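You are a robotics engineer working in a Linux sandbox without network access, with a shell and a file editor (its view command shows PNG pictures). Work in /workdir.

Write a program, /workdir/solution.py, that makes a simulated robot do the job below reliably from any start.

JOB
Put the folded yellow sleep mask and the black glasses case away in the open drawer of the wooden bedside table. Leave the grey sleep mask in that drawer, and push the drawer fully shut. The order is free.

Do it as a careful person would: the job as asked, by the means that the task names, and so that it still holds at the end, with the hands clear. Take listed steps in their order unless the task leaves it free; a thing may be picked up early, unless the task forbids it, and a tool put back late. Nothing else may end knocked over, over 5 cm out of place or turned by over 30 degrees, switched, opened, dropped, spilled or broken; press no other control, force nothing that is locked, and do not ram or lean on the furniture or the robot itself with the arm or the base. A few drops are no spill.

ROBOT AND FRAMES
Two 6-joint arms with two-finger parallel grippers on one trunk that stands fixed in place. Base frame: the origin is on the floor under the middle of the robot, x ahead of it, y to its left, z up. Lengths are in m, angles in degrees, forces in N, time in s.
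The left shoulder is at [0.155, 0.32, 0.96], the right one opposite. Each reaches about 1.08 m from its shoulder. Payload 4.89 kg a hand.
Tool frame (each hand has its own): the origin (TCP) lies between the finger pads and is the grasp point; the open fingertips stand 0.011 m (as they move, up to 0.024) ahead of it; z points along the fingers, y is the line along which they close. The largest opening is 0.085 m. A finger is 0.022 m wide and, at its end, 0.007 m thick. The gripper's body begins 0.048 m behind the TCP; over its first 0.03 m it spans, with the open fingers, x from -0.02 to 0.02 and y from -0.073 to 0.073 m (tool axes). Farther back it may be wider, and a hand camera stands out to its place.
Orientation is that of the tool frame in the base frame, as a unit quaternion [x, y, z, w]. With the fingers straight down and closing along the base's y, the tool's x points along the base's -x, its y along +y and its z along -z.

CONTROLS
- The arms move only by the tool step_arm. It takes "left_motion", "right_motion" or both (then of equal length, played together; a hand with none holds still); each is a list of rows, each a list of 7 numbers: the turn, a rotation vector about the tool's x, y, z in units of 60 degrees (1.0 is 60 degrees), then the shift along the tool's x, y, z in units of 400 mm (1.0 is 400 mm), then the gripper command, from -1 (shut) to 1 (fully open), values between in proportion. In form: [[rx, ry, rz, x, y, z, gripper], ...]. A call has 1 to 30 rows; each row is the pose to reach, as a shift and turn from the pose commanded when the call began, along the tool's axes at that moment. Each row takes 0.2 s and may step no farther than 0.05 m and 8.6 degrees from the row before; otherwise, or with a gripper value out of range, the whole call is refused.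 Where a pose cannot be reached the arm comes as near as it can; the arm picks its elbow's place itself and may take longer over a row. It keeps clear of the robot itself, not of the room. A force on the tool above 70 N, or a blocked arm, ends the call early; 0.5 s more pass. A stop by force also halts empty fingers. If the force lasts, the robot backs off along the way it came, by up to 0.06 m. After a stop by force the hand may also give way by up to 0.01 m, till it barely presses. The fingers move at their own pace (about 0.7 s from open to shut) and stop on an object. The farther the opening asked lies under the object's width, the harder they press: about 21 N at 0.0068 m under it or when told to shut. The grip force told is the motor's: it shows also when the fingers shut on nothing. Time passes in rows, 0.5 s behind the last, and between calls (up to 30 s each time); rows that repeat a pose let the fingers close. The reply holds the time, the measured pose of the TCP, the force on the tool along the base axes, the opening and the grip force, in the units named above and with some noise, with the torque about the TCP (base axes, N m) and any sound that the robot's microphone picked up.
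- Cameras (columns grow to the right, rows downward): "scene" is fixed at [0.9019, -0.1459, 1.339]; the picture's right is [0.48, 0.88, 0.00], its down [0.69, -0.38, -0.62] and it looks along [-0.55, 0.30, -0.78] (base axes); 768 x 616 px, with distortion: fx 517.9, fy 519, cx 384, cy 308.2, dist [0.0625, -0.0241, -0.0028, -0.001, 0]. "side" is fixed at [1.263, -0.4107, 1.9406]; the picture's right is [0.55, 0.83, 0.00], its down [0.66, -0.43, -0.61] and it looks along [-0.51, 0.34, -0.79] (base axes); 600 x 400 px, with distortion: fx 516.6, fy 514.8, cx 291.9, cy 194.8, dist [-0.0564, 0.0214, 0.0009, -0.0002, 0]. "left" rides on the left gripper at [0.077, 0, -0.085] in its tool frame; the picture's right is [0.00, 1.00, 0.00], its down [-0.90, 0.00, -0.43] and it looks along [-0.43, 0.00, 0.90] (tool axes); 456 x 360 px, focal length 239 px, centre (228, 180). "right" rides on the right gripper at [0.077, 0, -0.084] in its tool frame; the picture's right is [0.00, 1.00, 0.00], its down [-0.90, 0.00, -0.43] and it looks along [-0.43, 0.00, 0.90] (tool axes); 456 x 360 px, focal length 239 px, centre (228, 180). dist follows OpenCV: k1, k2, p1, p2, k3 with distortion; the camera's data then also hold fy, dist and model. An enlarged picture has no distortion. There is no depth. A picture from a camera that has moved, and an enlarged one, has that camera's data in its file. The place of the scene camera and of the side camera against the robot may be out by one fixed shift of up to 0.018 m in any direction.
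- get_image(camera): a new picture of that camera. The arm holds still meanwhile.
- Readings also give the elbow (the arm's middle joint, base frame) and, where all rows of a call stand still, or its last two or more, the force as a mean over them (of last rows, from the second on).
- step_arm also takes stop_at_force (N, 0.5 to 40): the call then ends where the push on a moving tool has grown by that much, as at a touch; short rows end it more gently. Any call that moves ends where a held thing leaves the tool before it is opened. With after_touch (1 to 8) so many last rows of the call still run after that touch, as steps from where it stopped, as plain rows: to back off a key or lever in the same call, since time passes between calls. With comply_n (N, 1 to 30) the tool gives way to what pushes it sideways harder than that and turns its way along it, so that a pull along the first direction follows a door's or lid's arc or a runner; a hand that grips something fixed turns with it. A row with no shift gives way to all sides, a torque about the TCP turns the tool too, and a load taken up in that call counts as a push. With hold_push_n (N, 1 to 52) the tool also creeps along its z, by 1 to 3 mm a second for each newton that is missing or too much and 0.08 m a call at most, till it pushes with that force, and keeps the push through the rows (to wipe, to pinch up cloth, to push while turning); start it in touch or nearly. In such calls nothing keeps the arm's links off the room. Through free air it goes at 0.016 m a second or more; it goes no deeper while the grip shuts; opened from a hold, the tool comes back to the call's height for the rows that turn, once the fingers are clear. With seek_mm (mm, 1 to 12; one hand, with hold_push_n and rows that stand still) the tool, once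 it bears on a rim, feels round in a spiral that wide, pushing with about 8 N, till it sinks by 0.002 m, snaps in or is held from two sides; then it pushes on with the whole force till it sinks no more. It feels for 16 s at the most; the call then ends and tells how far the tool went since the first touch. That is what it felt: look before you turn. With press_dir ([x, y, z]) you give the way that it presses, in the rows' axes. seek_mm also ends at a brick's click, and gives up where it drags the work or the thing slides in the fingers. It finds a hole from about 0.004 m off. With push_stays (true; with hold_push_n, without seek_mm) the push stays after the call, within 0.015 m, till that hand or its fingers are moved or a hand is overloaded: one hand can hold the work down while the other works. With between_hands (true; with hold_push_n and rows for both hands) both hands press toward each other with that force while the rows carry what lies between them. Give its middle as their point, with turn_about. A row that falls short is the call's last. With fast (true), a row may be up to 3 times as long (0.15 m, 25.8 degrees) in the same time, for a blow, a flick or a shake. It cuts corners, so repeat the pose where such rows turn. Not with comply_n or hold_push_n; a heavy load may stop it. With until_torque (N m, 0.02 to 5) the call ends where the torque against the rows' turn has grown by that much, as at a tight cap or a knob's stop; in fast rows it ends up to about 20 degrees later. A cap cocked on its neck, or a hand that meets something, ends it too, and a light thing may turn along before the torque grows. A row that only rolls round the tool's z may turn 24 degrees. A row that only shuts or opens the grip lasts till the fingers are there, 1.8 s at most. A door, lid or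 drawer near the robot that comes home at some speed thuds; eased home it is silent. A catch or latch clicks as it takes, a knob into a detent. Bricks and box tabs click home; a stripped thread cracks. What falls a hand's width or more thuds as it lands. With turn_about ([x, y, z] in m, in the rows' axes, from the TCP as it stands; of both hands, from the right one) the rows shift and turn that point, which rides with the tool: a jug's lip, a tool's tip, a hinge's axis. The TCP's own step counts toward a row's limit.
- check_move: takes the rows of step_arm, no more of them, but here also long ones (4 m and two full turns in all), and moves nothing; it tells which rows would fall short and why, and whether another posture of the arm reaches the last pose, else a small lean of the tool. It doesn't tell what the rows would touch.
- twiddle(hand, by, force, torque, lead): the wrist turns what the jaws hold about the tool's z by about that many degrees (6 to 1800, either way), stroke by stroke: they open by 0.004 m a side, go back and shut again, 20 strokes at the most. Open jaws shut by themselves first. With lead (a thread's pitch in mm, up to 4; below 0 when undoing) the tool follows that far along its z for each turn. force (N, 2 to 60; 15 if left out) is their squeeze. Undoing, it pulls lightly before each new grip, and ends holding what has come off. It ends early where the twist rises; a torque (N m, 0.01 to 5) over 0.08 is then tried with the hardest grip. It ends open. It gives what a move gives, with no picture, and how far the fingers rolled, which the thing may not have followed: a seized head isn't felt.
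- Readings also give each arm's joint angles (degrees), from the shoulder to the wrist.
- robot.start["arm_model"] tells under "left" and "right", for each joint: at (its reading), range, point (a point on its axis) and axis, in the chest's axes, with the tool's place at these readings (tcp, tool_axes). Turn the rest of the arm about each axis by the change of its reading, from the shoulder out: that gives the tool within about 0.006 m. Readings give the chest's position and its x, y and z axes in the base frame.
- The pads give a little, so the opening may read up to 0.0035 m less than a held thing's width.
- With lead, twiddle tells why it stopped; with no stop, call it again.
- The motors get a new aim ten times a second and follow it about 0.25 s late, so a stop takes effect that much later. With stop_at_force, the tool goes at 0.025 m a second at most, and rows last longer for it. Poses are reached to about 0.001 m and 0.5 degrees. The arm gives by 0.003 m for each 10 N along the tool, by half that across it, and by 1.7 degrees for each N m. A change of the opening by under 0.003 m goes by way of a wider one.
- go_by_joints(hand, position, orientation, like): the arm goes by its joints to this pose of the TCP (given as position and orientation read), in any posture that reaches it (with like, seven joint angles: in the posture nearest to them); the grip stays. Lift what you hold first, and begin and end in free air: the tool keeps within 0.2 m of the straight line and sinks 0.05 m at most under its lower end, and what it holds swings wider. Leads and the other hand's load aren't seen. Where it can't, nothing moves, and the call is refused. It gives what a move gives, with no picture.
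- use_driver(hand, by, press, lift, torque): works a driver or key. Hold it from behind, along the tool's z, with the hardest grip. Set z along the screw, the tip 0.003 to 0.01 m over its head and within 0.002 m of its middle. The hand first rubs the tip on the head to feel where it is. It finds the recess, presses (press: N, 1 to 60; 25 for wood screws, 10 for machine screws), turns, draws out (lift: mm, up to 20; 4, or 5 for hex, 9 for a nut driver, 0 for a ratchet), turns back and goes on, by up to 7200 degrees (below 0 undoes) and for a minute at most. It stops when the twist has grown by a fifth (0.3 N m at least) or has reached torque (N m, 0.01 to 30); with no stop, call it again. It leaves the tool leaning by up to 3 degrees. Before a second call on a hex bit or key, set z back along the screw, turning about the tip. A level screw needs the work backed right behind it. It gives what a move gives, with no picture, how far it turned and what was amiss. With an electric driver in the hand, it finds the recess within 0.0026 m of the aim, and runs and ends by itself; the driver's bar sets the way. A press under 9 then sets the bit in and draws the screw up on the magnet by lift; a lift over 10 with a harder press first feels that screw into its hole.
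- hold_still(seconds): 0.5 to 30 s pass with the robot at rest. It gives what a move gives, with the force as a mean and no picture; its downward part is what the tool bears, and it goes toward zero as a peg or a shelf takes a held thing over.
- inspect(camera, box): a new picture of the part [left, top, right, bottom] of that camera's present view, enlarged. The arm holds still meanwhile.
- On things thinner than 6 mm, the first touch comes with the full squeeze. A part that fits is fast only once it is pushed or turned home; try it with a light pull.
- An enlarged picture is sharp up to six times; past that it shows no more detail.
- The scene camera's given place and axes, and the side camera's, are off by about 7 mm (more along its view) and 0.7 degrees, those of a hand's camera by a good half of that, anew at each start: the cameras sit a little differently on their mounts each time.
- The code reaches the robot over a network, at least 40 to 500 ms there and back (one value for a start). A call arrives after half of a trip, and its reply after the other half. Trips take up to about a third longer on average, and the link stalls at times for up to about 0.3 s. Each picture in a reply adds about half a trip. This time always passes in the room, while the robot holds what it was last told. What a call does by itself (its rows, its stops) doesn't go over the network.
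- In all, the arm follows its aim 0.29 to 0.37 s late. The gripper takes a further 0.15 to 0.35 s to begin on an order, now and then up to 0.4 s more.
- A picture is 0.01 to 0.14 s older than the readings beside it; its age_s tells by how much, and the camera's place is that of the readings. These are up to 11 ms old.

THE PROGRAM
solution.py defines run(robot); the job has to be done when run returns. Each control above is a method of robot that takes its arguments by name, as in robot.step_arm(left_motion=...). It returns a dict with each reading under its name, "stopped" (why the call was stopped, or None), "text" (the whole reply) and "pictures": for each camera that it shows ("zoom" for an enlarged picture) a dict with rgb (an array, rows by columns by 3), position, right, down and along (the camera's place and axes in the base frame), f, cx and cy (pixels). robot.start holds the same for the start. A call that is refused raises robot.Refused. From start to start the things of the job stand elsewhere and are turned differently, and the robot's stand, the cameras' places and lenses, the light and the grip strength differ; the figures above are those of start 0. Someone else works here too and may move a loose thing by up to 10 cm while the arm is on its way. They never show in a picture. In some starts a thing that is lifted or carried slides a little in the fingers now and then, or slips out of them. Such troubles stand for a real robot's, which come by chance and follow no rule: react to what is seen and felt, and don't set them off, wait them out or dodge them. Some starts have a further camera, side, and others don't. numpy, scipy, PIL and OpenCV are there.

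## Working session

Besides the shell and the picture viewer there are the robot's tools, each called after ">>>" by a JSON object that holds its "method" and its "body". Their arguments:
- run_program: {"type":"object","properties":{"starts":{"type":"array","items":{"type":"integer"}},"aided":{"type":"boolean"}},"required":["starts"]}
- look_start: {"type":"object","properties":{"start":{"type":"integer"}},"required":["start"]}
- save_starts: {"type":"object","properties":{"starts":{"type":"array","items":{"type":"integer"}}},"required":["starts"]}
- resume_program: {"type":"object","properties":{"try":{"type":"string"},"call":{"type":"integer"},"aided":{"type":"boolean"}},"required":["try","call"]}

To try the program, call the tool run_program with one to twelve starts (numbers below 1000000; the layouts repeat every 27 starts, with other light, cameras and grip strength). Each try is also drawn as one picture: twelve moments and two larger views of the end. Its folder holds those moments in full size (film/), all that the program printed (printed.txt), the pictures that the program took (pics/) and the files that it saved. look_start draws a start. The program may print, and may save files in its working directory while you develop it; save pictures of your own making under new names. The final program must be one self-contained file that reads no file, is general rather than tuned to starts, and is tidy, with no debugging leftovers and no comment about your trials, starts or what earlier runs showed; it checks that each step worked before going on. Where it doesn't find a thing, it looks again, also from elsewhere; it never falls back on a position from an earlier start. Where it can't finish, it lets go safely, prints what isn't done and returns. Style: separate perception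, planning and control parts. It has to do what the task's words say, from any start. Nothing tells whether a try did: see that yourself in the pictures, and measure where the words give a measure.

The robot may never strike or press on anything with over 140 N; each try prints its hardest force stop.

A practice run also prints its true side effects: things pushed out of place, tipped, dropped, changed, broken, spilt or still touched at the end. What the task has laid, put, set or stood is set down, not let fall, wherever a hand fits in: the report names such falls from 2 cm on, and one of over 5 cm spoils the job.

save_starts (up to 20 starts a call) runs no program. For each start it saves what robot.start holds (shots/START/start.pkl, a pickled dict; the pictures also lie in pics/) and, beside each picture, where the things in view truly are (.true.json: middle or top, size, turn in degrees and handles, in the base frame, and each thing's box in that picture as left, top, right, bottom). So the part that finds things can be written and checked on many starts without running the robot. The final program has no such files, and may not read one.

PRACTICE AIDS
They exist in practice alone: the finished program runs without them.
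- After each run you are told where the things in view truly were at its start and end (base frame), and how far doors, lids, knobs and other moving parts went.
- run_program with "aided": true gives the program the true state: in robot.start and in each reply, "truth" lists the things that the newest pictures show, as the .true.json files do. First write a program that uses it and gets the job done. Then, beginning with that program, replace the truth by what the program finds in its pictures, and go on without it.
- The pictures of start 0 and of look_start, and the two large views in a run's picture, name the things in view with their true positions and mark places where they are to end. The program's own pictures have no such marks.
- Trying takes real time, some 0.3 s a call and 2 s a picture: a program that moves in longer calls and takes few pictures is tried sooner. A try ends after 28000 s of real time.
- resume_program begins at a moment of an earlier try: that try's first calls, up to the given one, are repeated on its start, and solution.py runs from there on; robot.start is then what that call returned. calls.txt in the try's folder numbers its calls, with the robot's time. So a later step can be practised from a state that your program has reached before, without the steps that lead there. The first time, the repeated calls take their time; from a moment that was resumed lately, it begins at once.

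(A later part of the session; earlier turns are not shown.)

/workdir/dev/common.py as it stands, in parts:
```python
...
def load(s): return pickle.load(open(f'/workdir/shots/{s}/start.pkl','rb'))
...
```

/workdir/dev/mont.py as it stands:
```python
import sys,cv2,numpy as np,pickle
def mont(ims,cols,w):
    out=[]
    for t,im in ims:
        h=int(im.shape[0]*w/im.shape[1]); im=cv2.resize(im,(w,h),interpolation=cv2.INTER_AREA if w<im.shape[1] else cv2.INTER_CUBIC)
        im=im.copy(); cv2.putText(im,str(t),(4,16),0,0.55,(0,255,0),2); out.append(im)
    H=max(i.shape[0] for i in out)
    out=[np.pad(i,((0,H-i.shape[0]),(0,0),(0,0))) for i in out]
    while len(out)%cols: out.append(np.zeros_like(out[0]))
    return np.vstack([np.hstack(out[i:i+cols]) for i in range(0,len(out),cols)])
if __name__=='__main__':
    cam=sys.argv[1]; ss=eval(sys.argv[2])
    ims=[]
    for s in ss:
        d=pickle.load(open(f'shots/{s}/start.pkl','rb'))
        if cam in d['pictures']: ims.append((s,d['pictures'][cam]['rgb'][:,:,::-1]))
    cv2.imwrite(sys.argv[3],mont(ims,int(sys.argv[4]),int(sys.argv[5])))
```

View /workdir/dev/m1.png

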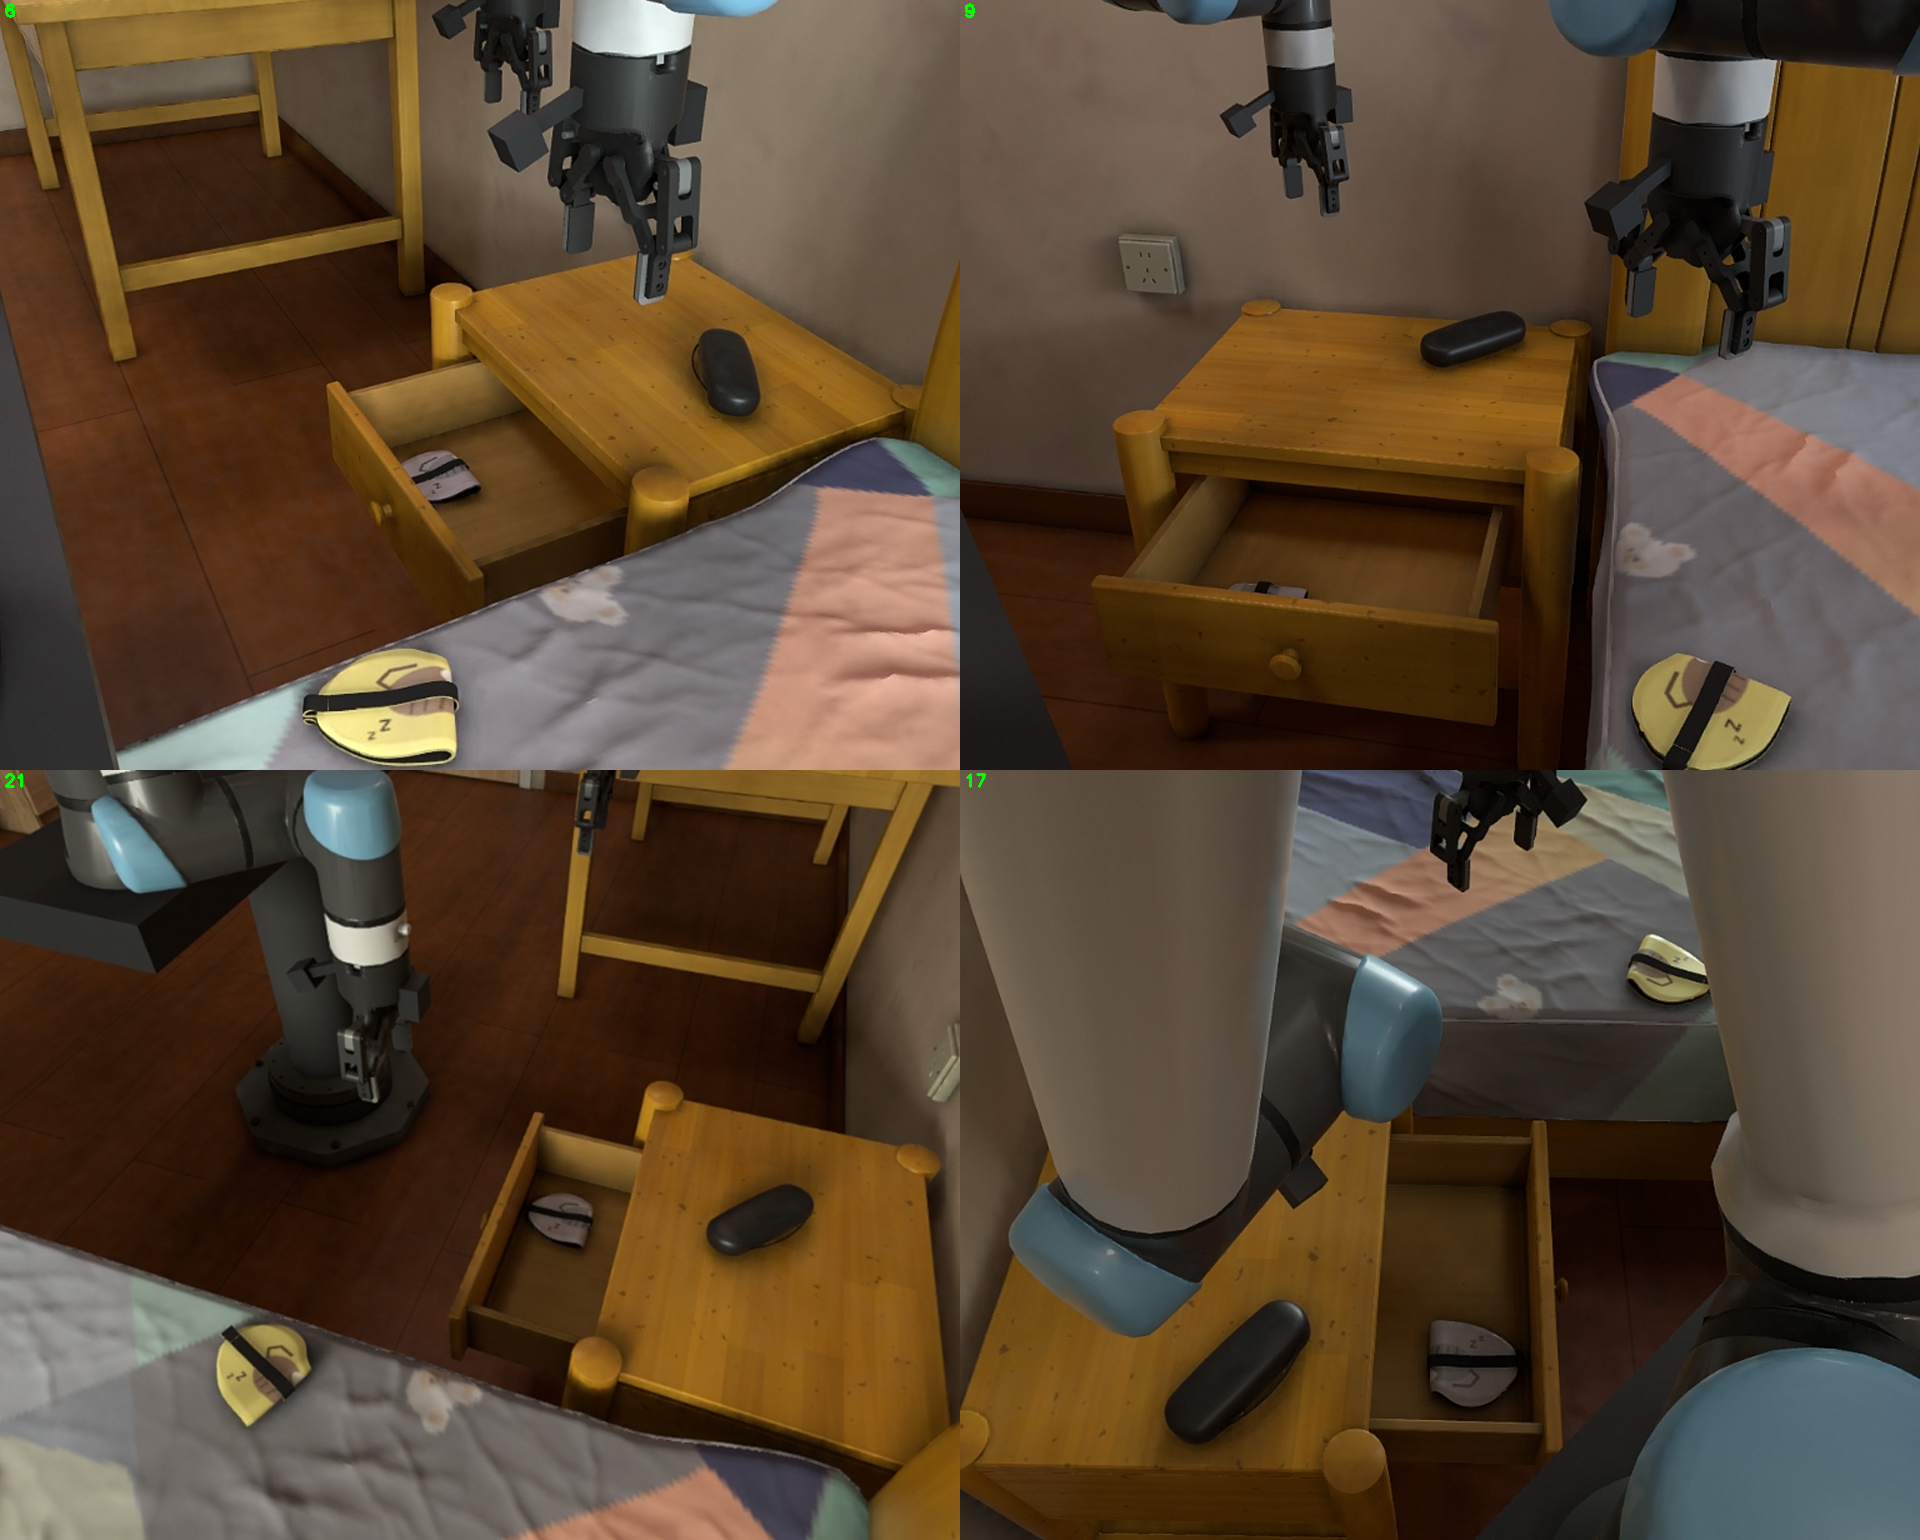

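View /workdir/dev/m2.png

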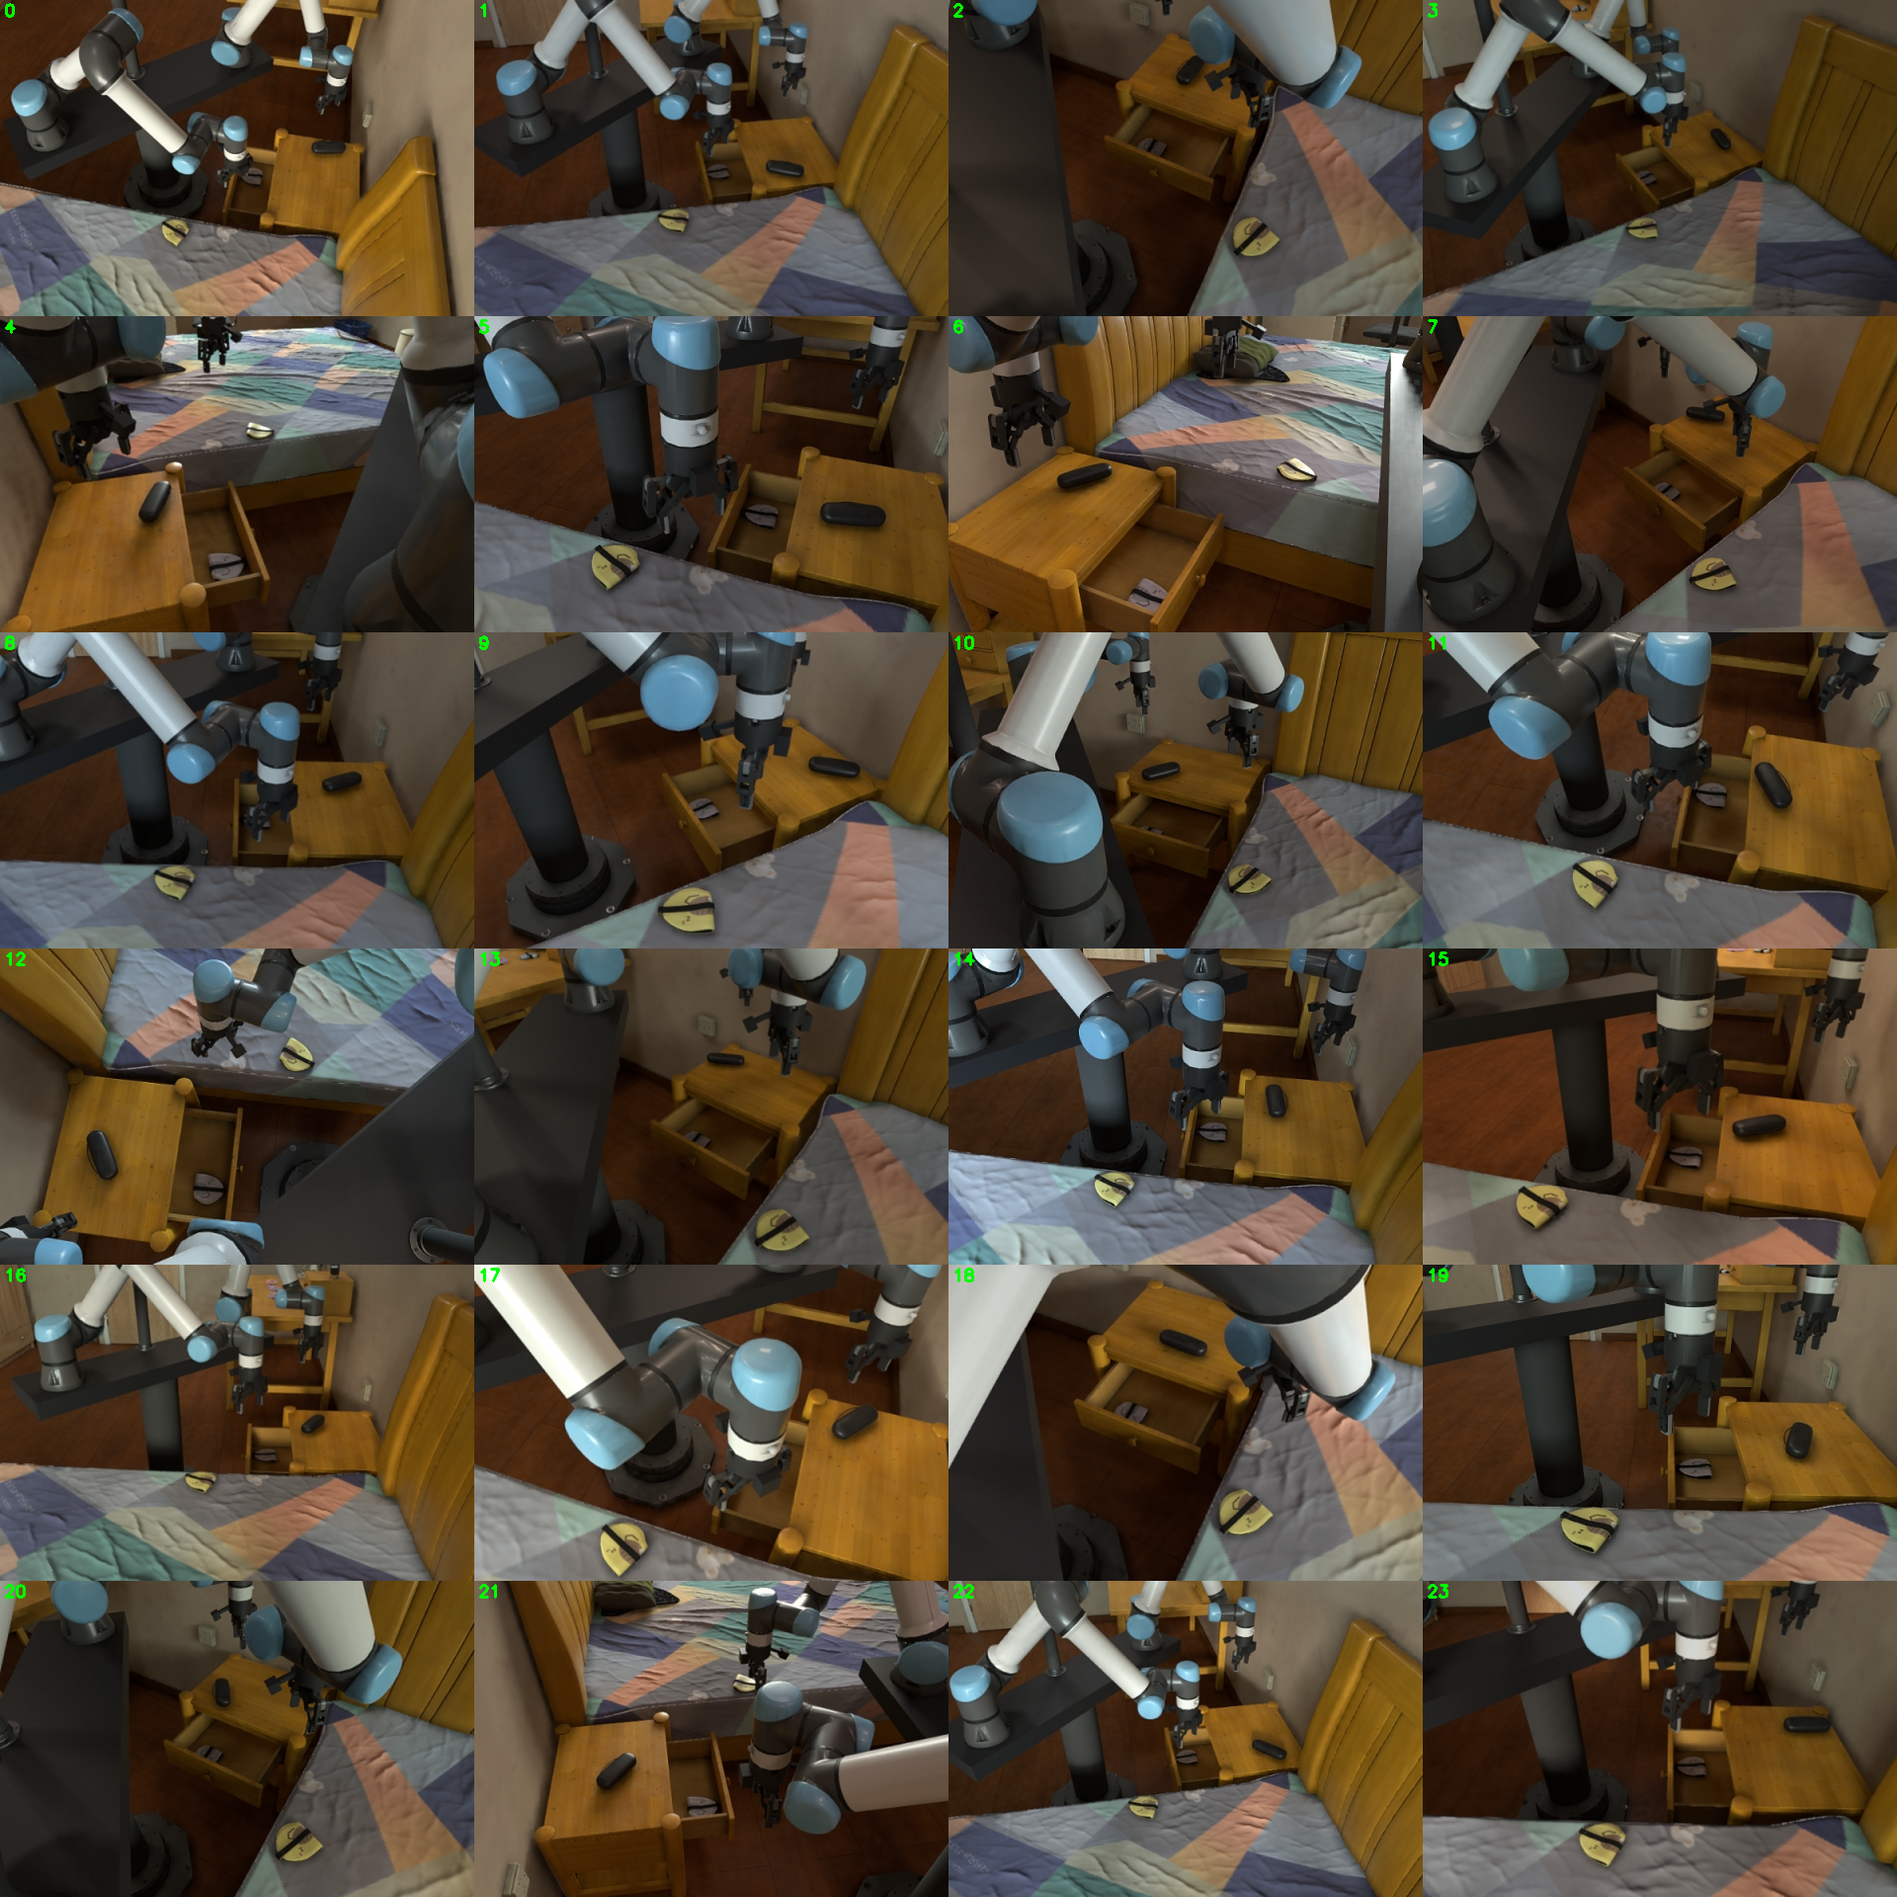

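```bash
cd /workdir; cat > dev/lib0.py <<'E'
import numpy as np, pickle, time
from scipy.spatial.transform import Rotation as Rot

def rz(a):
    c,s=np.cos(a),np.sin(a); return np.array([[c,-s,0],[s,c,0],[0,0,1.]])
def down(yaw_deg, lean_deg=0.0):
    """tool x (camera side) points to the heading yaw; lean>0 tips the fingers away from the camera side"""
    a=np.radians(yaw_deg)
    R=np.array([[np.cos(a),np.sin(a),0],[np.sin(a),-np.cos(a),0],[0,0,-1.]])
    return R@Rot.from_rotvec([0,-np.radians(lean_deg),0]).as_matrix()
class Arm:
    def __init__(s,robot,hand):
        s.r=robot; s.h=hand; s.last=robot.start; s.g=1.0
        s.sync()
        s.g=min(1,2*s.last[hand+'_grip_width']/0.085-1)
    def sync(s):
        s.p=np.array(s.last[s.h+'_position']); s.R=Rot.from_quat(s.last[s.h+'_orientation']).as_matrix()
    def rows(s,p,R,g,step=0.04,ang=8,hold=0):
        dp=s.R.T@(np.array(p)-s.p); rv=Rot.from_matrix(s.R.T@R).as_rotvec()
        n=int(max(1,np.ceil(np.linalg.norm(dp)/step),np.ceil(np.degrees(np.linalg.norm(rv))/ang)))
        rows=[list(np.degrees(rv)*k/n/60)+list(dp*k/n/0.4)+[g] for k in range(1,n+1)]
        return [[float(x) for x in r] for r in rows+[rows[-1]]*hold]
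    def go(s,p=None,R=None,g=None,step=0.04,ang=8,hold=0,say=True,**kw):
        p=s.p if p is None else np.array(p,float); R=s.R if R is None else R
        if g is not None: s.g=g
        while True:
            rows=s.rows(p,R,s.g,step,ang,hold)
            more=len(rows)>30
            s.last=s.r.step_arm(**{s.h+'_motion':rows[:30]},**kw); s.sync()
            if s.last['stopped'] or not more: break
        if say: s.say(p)
        return s.last
    def say(s,p=None):
        L=s.last;h=s.h
        print(h,'t',L['time'],'p',L[h+'_position'],'err',None if p is None else np.round((s.p-p)*1000,1),'F',L[h+'_contact_force'],'w',L[h+'_grip_width'],L[h+'_grip_force'],'q',L[h+'_joint angles'],'stop',L['stopped'])
def thing(r,name,key=None):
    for t in r['truth']:
        if t['name']==name and (key is None or key in t): return t
class Tab:
    def __init__(s,start):
        f=thing(start,'bedside drawer','top'); d=thing(start,'bedside drawer','axis')
        s.yaw=f['yaw']+90; s.o=np.array([f['top'][0],f['top'][1],0]); s.R=rz(np.radians(s.yaw))
        if s.R[:,0]@d['axis']>0: s.yaw+=180; s.R=rz(np.radians(s.yaw))
    def w(s,u,v,z): return s.o+s.R@[u,v,z]
    def l(s,p): return s.R.T@(np.array(p)-s.o)
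E
cat > dev/e1.py <<'E'
def run(robot):
    import os
    print(os.getcwd(), os.listdir('.'))
    print(robot.start['truth'])
    T=Tab(robot.start)
    L=Arm(robot,'left'); R=Arm(robot,'right')
    out=[]
    def shot(c):
        r=robot.get_image(camera=c); out.append((c,{k:v for k,v in r.items()})); return r
    r=R.go(T.w(-0.33,-0.37,0.72),down(T.yaw+180,0))
    print(r['text'], r.keys(), list(r['pictures']))
    shot('right')
    R.go(T.w(-0.30,-0.37,0.60),down(T.yaw+180,0)); r=shot('right')
    print(r['text'],r['truth'])
    r=robot.inspect(camera='right',box=[138,80,318,230]); out.append(('zoom',r)); print(r['text'],{k:(v if k!='rgb' else v.shape) for k,v in r['pictures']['zoom'].items()})
    R.go(T.w(-0.33,-0.37,0.58),down(T.yaw+90,25)); r=shot('right')
    R.go(T.w(-0.33,-0.37,0.58),down(T.yaw+180,30)); r=shot('right')
    R.go(T.w(-0.33,-0.45,0.75),down(T.yaw+180,0))
    shot('scene'); shot('side')
    L.go(T.w(0.15,0.0,0.80),down(T.yaw+180,-20)); shot('left')
    L.go(T.w(0.05,0.0,0.65),down(T.yaw+180,-20)); shot('left')
    L.go(T.w(-0.05,0.0,0.58),down(T.yaw+180,-20)); shot('left')
    L.go(T.w(-0.08,0.0,0.58),down(T.yaw+90,0)); shot('left')
    L.go(T.w(-0.08,0.0,0.58),down(T.yaw+180,0)); shot('left')
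    L.go(T.w(-0.15,0.0,0.55),down(T.yaw+180,15)); shot('left')
    L.go(T.w(-0.08,0.0,0.58),down(T.yaw+180,0))
    L.go(T.w(-0.08,0.0,0.58),down(T.yaw+270,0)); shot('left')
    pickle.dump(out,open('e1.pkl','wb'))
E
cat dev/lib0.py dev/e1.py > solution.py
```

```text
(no output)
```

>>> {"method": "run_program", "body": {"starts": [0], "aided": true}}

```text
start 0: the program ran to its end; ended at 31 s after 27 calls; force stops 0; side effects: none; picture: runs/003_start0/film.png
truly, at the start (base frame, m): yellow sleep mask middle [0.506, -0.169, 0.498]; bedside drawer top [0.476, 0.329, 0.307], turned -45.0 degrees; glasses case middle [0.521, 0.631, 0.493], turned -123.0 degrees; bedside drawer middle [0.458, 0.311, 0.338], slid to 0.198 (shut 0.0, open 0.27)
truly, at the end (base frame, m): yellow sleep mask middle [0.506, -0.169, 0.498]; bedside drawer top [0.476, 0.329, 0.307], turned -45.0 degrees; glasses case middle [0.521, 0.631, 0.493], turned -123.0 degrees; bedside drawer middle [0.458, 0.311, 0.338], slid to 0.198 (shut 0.0, open 0.27); grey sleep mask middle [0.359, 0.318, 0.315]
truly, parts that move: bedside drawer slides from 0 (shut) to 270 (open) mm: 198 at the start, 198 to 198 on the way, 198 at the end
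6, -0.169, 0.498], 'corners': [[0.538, -0.119, 0.5], [0.469, -0.138, 0.493], [0.456, -0.198, 0.5], [0.569, -0.195, 0.5]], 'top_z': 0.51}, {'name': 'bedside drawer', 'top': [0.476, 0.329, 0.307], 'size': [0.344, 0.315], 'yaw': -45.0}, {'name': 'glasses case', 'centre': [0.521, 0.631, 0.493], 'size': [0.159, 0.064, 0.04], 'yaw': -123.0, 'tilt': 1, 'foot_top_z': [0.472, 0.514]}, {'name': 'bedside drawer', 'centre': [0.458, 0.311, 0.338], 'handles': [[0.341, 0.194, 0.352]], 'moves': 'slides', 'axis': [-0.71, -0.71, 0.0], 'now': 0.198, 'shut_open': [0.0, 0.27]}]
2.40 times; it has an f, cx and cy of its own {'position': array([ 0.4736, -0.1984,  0.6857]), 'right': array([-0.7124,  0.7017, -0.0032]), 'down': array([0.6307, 0.6423, 0.4355]), 'along': array([ 0.3076,  0.3083, -0.9001]), 'f': 574.0, 'cx': 228.0, 'cy': 240.0, 'age_s': 0.045, 'rgb': (360, 456, 3)}
right t 7.3 p [0.504, -0.1667, 0.5788] err [-0.3 -0.7 -1.2] F [0.0, 0.3, -0.4] w 0.0854 0.0 q [25.5, 59.7, 0.0, 118.9, 187.4, 113.6, 69.0] stop None
right t 10.6 p [0.5044, -0.1665, 0.58] err [ 0.1 -0.5  0. ] F [-0.1, 0.3, -0.3] w 0.0854 0.1 q [5.2, 67.0, 0.0, 129.2, 219.9, 71.2, -35.9] stop None
right t 12.4 p [0.5602, -0.2225, 0.7511] err [-0.7  0.   1.1] F [0.4, -0.3, -0.3] w 0.0854 0.1 q [7.1, 30.3, 0.0, 118.1, 148.6, 89.9, -38.0] stop None
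left t 14.9 p [0.582, 0.4347, 0.8002] err [-0.1 -0.4  0.2] F [-0.2, 0.1, -0.3] w 0.0851 0.1 q [-20.3, 27.7, 0.0, 107.3, 116.8, 82.0, 23.4] stop None
left t 16.7 p [0.5109, 0.3641, 0.6506] err [-0.5 -0.3  0.6] F [-0.2, -0.1, -0.5] w 0.0851 0.1 q [-15.6, 40.8, 0.0, 121.6, 144.9, 80.2, 27.8] stop None
left t 18.4 p [0.4406, 0.2933, 0.5797] err [-0.  -0.3 -0.3] F [-0.4, -1.3, 0.0] w 0.0851 0.0 q [-8.8, 51.0, 0.0, 129.3, 163.9, 78.3, 34.9] stop None
left t 21.6 p [0.4204, 0.2721, 0.5806] err [ 1.  -0.3  0.6] F [-0.2, 1.0, 0.3] w 0.0851 0.0 q [2.1, 54.6, 0.0, 137.3, 191.8, 89.9, -42.8] stop None
left t 24.8 p [0.4196, 0.2725, 0.5785] err [ 0.2  0.1 -1.5] F [-0.4, 0.4, -0.7] w 0.0851 0.1 q [2.2, 55.0, 0.0, 137.3, 192.3, 90.0, 47.0] stop None
left t 26.1 p [0.3701, 0.2221, 0.5495] err [ 0.2 -0.8 -0.5] F [0.7, -0.3, 0.5] w 0.0851 0.1 q [20.4, 66.3, 0.0, 137.2, 210.1, 103.5, 64.6] stop None
left t 27.3 p [0.4174, 0.2737, 0.5806] err [-2.   1.3  0.6] F [0.2, 0.1, 0.1] w 0.0851 0.0 q [2.1, 54.8, 0.0, 137.8, 192.7, 90.1, 46.8] stop None
left t 30.4 p [0.4212, 0.2726, 0.5805] err [1.8 0.2 0.5] F [0.3, -0.6, 0.4] w 0.0851 0.1 q [2.0, 54.4, 0.0, 137.0, 191.0, 89.8, 137.3] stop None
```

```bash
cd /workdir; ls runs/003_start0 runs/003_start0/pics; head -c 2500 runs/003_start0/printed.txt; echo; cat runs/003_start0/calls.txt | cut -c1-150 | head -30; cat > dev/rm.py <<'E'
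import sys,glob,cv2,os
sys.path.insert(0,'/workdir/dev')
from mont import mont
d=sys.argv[1]; pat=sys.argv[2] if len(sys.argv)>2 else '*'
fs=sorted(sum([glob.glob(f'{d}/pics/{p}.png') for p in pat.split(',')],[]))
cols=int(sys.argv[3]) if len(sys.argv)>3 else 4; w=int(sys.argv[4]) if len(sys.argv)>4 else 456
cv2.imwrite('/workdir/dev/m1.png',mont([(os.path.basename(f)[:-4],cv2.imread(f)) for f in fs],cols,w)); print(len(fs))
E
python3 dev/rm.py runs/003_start0
```

```text
runs/003_start0:
calls.txt
e1.pkl
film
film.png
pics
printed.txt
solution.py

runs/003_start0/pics:
000_left.json
000_left.png
000_right.json
000_right.png
000_scene.json
000_scene.png
000_side.json
000_side.png
002_right.json
002_right.png
004_right.json
004_right.png
005_zoom.json
005_zoom.png
008_right.json
008_right.png
010_right.json
010_right.png
013_scene.json
013_scene.png
014_side.json
014_side.png
016_left.json
016_left.png
018_left.json
018_left.png
021_left.json
021_left.png
023_left.json
023_left.png
026_left.json
026_left.png
028_left.json
028_left.png
032_left.json
032_left.png
/workdir/runs/003_start0 ['.link', 'solution.py', 'printed.txt', 'pics']
[{'name': 'yellow sleep mask', 'centre': [0.506, -0.169, 0.498], 'corners': [[0.538, -0.119, 0.5], [0.469, -0.138, 0.493], [0.456, -0.198, 0.5], [0.569, -0.195, 0.5]], 'top_z': 0.51}, {'name': 'bedside drawer', 'top': [0.476, 0.329, 0.307], 'size': [0.344, 0.315], 'yaw': -45.0}, {'name': 'glasses case', 'centre': [0.521, 0.631, 0.493], 'size': [0.159, 0.064, 0.04], 'yaw': -123.0, 'tilt': 1, 'foot_top_z': [0.472, 0.514]}, {'name': 'bedside drawer', 'centre': [0.458, 0.311, 0.338], 'handles': [[0.341, 0.194, 0.352]], 'moves': 'slides', 'axis': [-0.71, -0.71, 0.0], 'now': 0.198, 'shut_open': [0.0, 0.27]}]
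right t 2.3 p [0.503, -0.1659, 0.7197] err [-1.3  0.1 -0.3] F [0.2, 0.2, 0.6] w 0.0854 0.0 q [14.6, 32.7, 0.0, 122.5, 155.0, 90.0, -30.2] stop None
time: 2.3
left_position: [0.4695, 0.623, 0.7175]
left_orientation: [0.0, 1.0, 0.0, 0.0]
left_contact_force: [-0.2, -0.8, 0.6]
left_moment: [-0.01, -0.01, 0.0]
left_grip_width: 0.0851
left_grip_force: 0.1
left_joint angles: [-43.4, 29.4, 0.0, 131.5, 160.9, 90.0, -43.4]
left_elbow: [0.2161, 0.5577, 1.33]
right_position: [0.503, -0.1659, 0.7197]
right_orientation: [-0.381, 0.925, 0.0, -0.002]
right_contact_force: [0.2, 0.2, 0.6]
right_moment: [-0.01, 0.02, 0.0]
right_grip_width: 0.0854
right_grip_force: 0.0
right_joint angles: [14.6, 32.7, 0.0, 122.5, 155.0, 90.0, -30.2]
right_elbow: [0.2801, -0.3575, 1.3181]
right joints allow a turn about the tool's z of: [200.0, -140.0]
chest position: [-0.0, 0.0001, 0.96]
chest axes: [[1.0, -0.0001, 0.0], [0.0001, 1.0, -0.0001], [0.0, 0.0001, 1.0]] dict_keys(['stopped', 'text', 'time', 'left_position', 'left_orientation', 'left_contact_force', 'left_moment', 'left_grip_width', 'left_grip_force', 'left_joint angles', 'left_elbow', 'right_position', 'right_orientation', 'right_contact_force', 'right_moment', 'right_grip_width', 'right_grip_force', 'right_joint angles', 'right_elbow', "right joints allow a turn about the tool's z of", 'chest position', 'chest axes', 'truth', 'pictures']) []
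right t 4.0 p [0.5277, -0.1434, 0.6011] err [2.2 1.4 1.1] F [0.2, -0.6, -0.2] w 0.0854 0.0 q [16.3, 51.7, 0.0, 114.7, 166.6, 89.9, -29.1] stop None
taken [{'name': 'yellow sleep mask', 'centre': [0.506, -0.169, 0.498], 'corners': [[0.538, -0.119, 0.5], [0.469, -0.138, 0.493], [0.456, -0.198, 0.5], [0.569, -0.195, 0.5]], 'top_z': 0.51}, {'name': 'bedside drawer', 'top': [0.476, 0.329, 0.307], 'size': [0.344, 0.315], 'yaw': -
1 2.3 s step_arm
2 2.4 s get_image
3 4.0 s step_arm
4 4.0 s get_image
5 4.2 s inspect
6 7.3 s step_arm
7 7.4 s get_image
8 10.6 s step_arm
9 10.6 s get_image
10 12.4 s step_arm
11 12.5 s get_image
12 12.6 s get_image
13 14.9 s step_arm
14 15.0 s get_image
15 16.7 s step_arm
16 16.8 s get_image
17 18.4 s step_arm
18 18.4 s get_image
19 21.6 s step_arm
20 21.7 s get_image
21 24.8 s step_arm
22 24.9 s get_image
23 26.1 s step_arm
24 26.1 s get_image
25 27.3 s step_arm
26 30.4 s step_arm
27 30.5 s get_image
18
```

View /workdir/dev/m1.png

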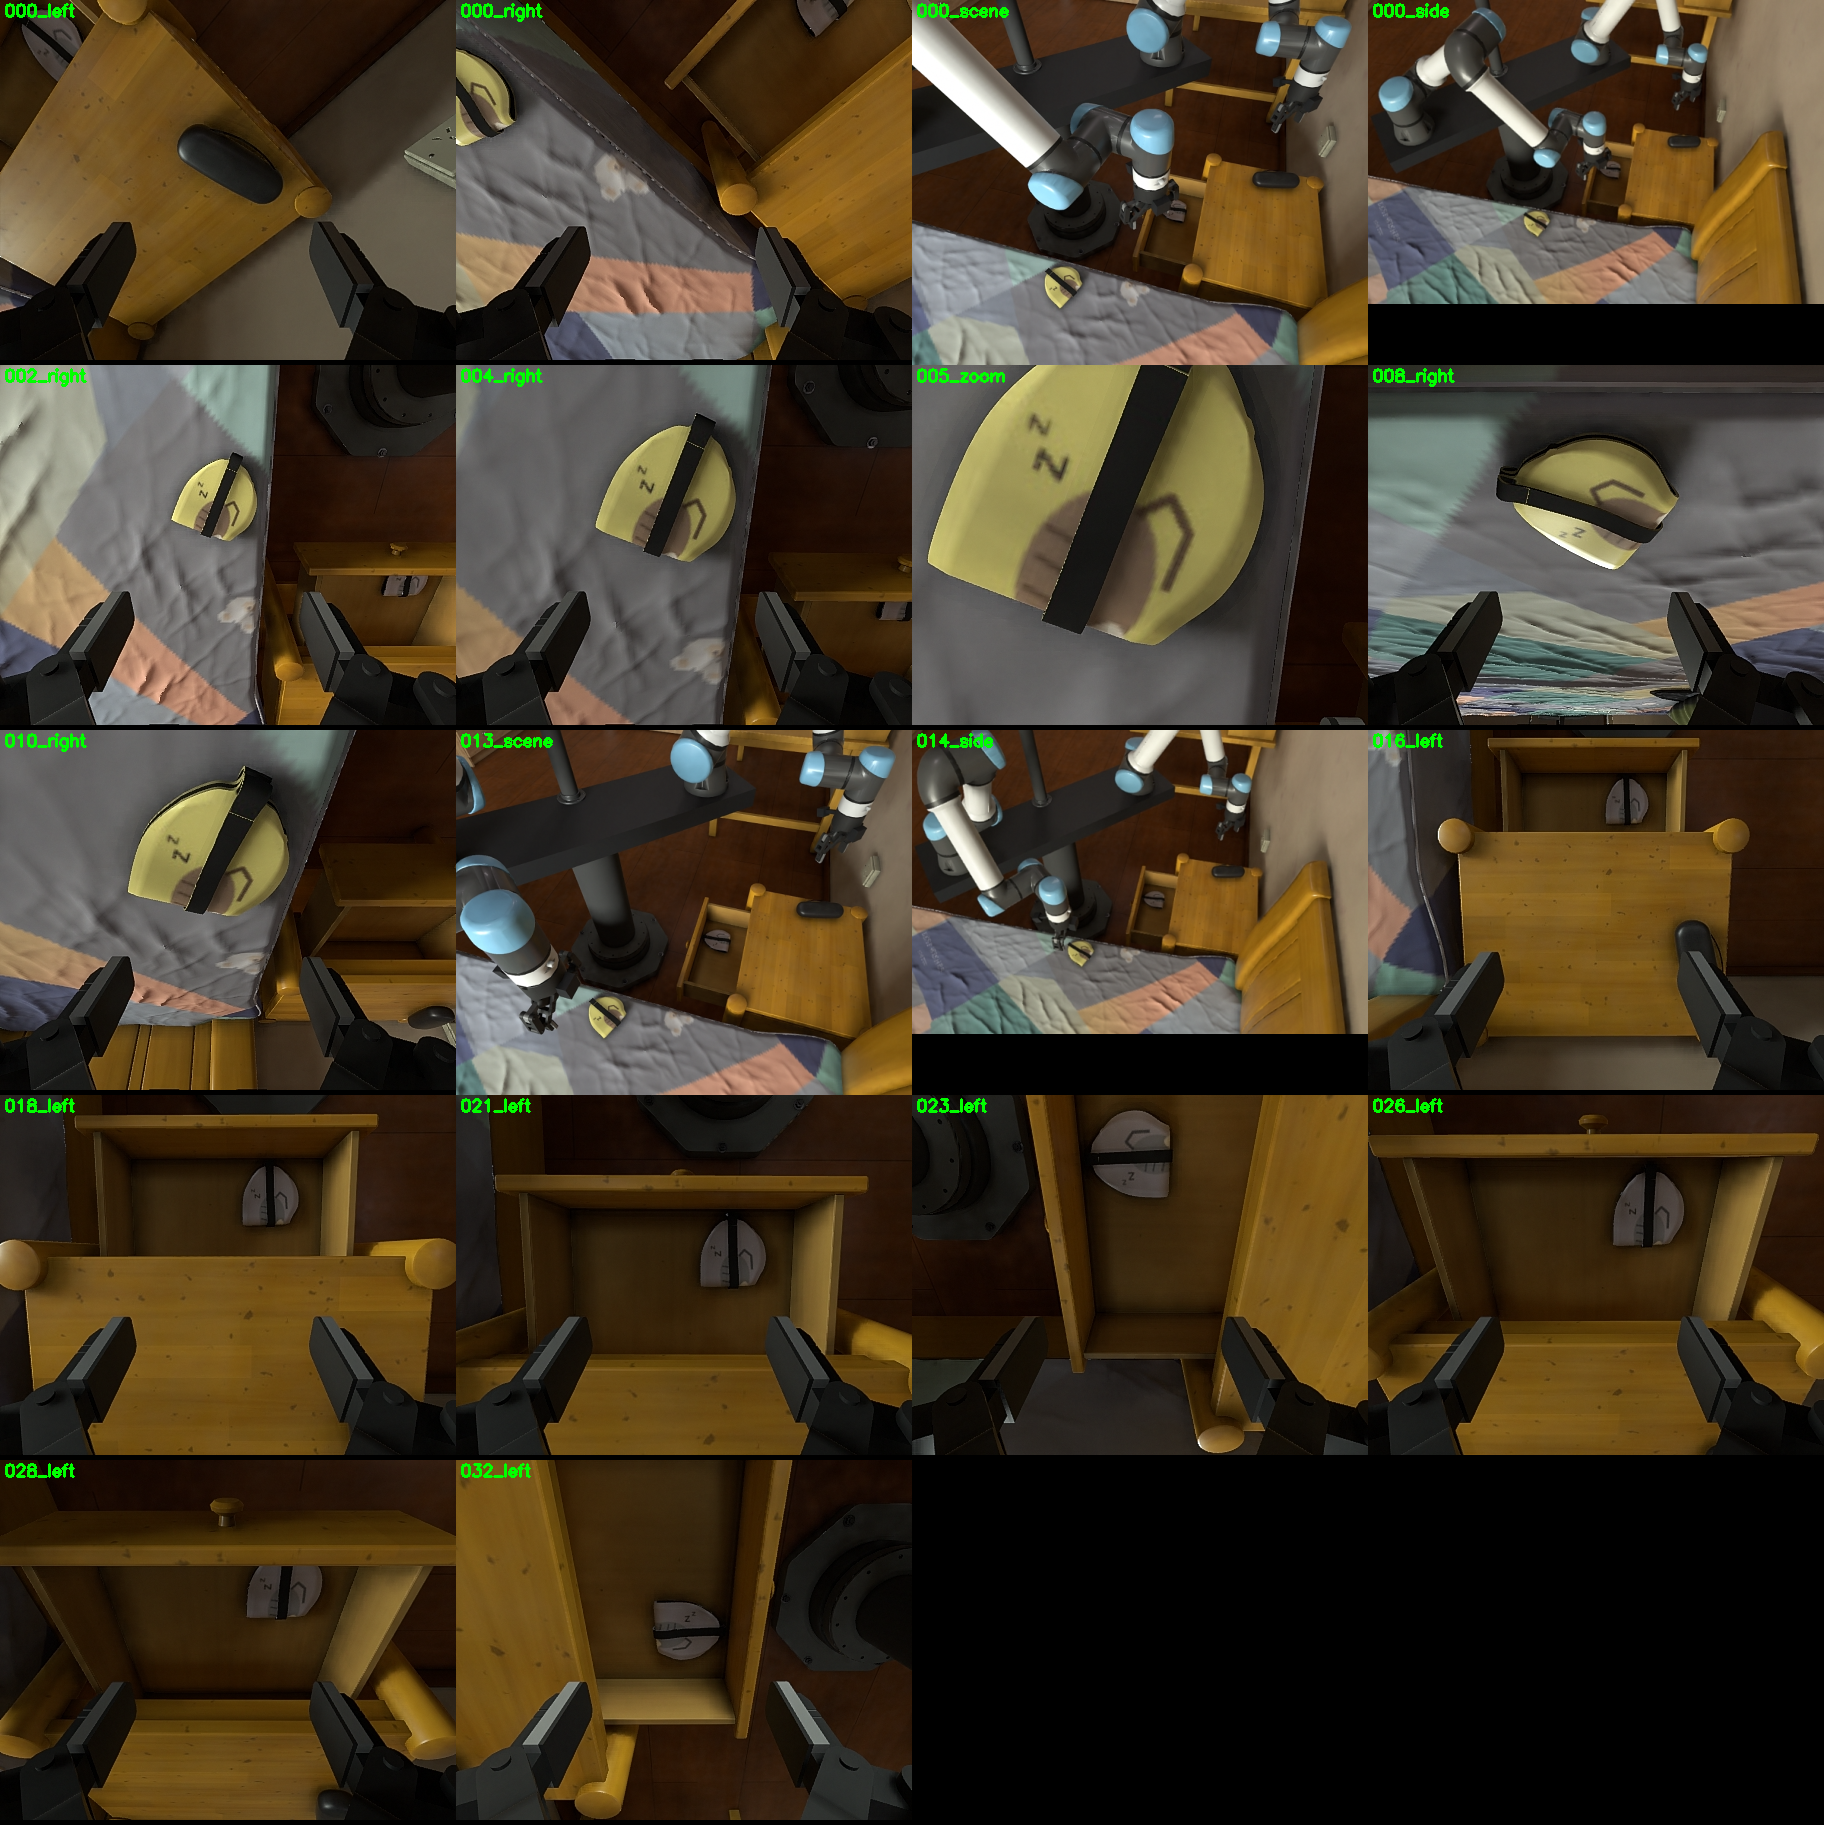

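```bash
cd /workdir; cat > dev/geo.py <<'E'
import numpy as np,cv2,json,glob,os
from lib0 import rz
def loadpic(f):
    c=json.load(open(f[:-4]+'.json')); c={k:(np.array(v) if isinstance(v,list) else v) for k,v in c.items()}
    c['rgb']=cv2.imread(f)[:,:,::-1].copy(); return c
def proj(c,P):
    d=np.asarray(P,float)-c['position']
    z=d@c['along']; x=d@c['right']/z; y=d@c['down']/z
    if 'dist' in c:
        k1,k2,p1,p2,k3=c['dist']; r2=x*x+y*y; k=1+r2*(k1+r2*(k2+r2*k3))
        x,y=x*k+2*p1*x*y+p2*(r2+2*x*x), y*k+p1*(r2+2*y*y)+2*p2*x*y
    return np.stack([c['f']*x+c['cx'],c.get('fy',c['f'])*y+c['cy']],-1)
def ortho(c,o,yaw,ur,vr,z,res,grid=0.02,gain=1.0):
    us=np.arange(ur[1],ur[0],-res); vs=np.arange(vr[1],vr[0],-res)
    U,V=np.meshgrid(us,vs,indexing='ij')
    P=np.stack([U,V,np.full_like(U,z)],-1)@rz(np.radians(yaw)).T+[o[0],o[1],0]
    px=(proj(c,P)-0.5).astype(np.float32)
    im=cv2.remap(c['rgb'][:,:,::-1],px[...,0],px[...,1],cv2.INTER_CUBIC)
    im=np.clip(im*gain,0,255).astype(np.uint8)
    if grid:
        for u in np.arange(np.ceil(ur[0]/grid),ur[1]/grid)*grid:
            y=int(round((ur[1]-u)/res)); im[y:y+1,::4]=(255,255,0); cv2.putText(im,'%.2f'%u,(0,y),0,0.35,(255,255,255),1)
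        for v in np.arange(np.ceil(vr[0]/grid),vr[1]/grid)*grid:
            x=int(round((vr[1]-v)/res)); im[::4,x:x+1]=(255,255,0); cv2.putText(im,'%.2f'%v,(x-14,im.shape[0]-4),0,0.35,(255,255,255),1)
    return im
E
cd dev; python3 - <<'E'
from geo import *
d='../runs/003_start0/pics/'
ims=[ortho(loadpic(d+f+'.png'),(0.476,0.329),45,(-0.41,-0.25),(-0.46,-0.29),0.503,0.0003) for f in ['004_right','008_right','010_right']]
cv2.imwrite('m1.png',np.hstack(ims))
ims=[ortho(loadpic(d+f+'.png'),(0.476,0.329),45,(-0.25,0.48),(-0.34,0.3),0.472,0.001,0.05,1.3) for f in ['016_left','013_scene','000_left']]
cv2.imwrite('m2.png',np.hstack(ims))
E
```

```text
(no output)
```

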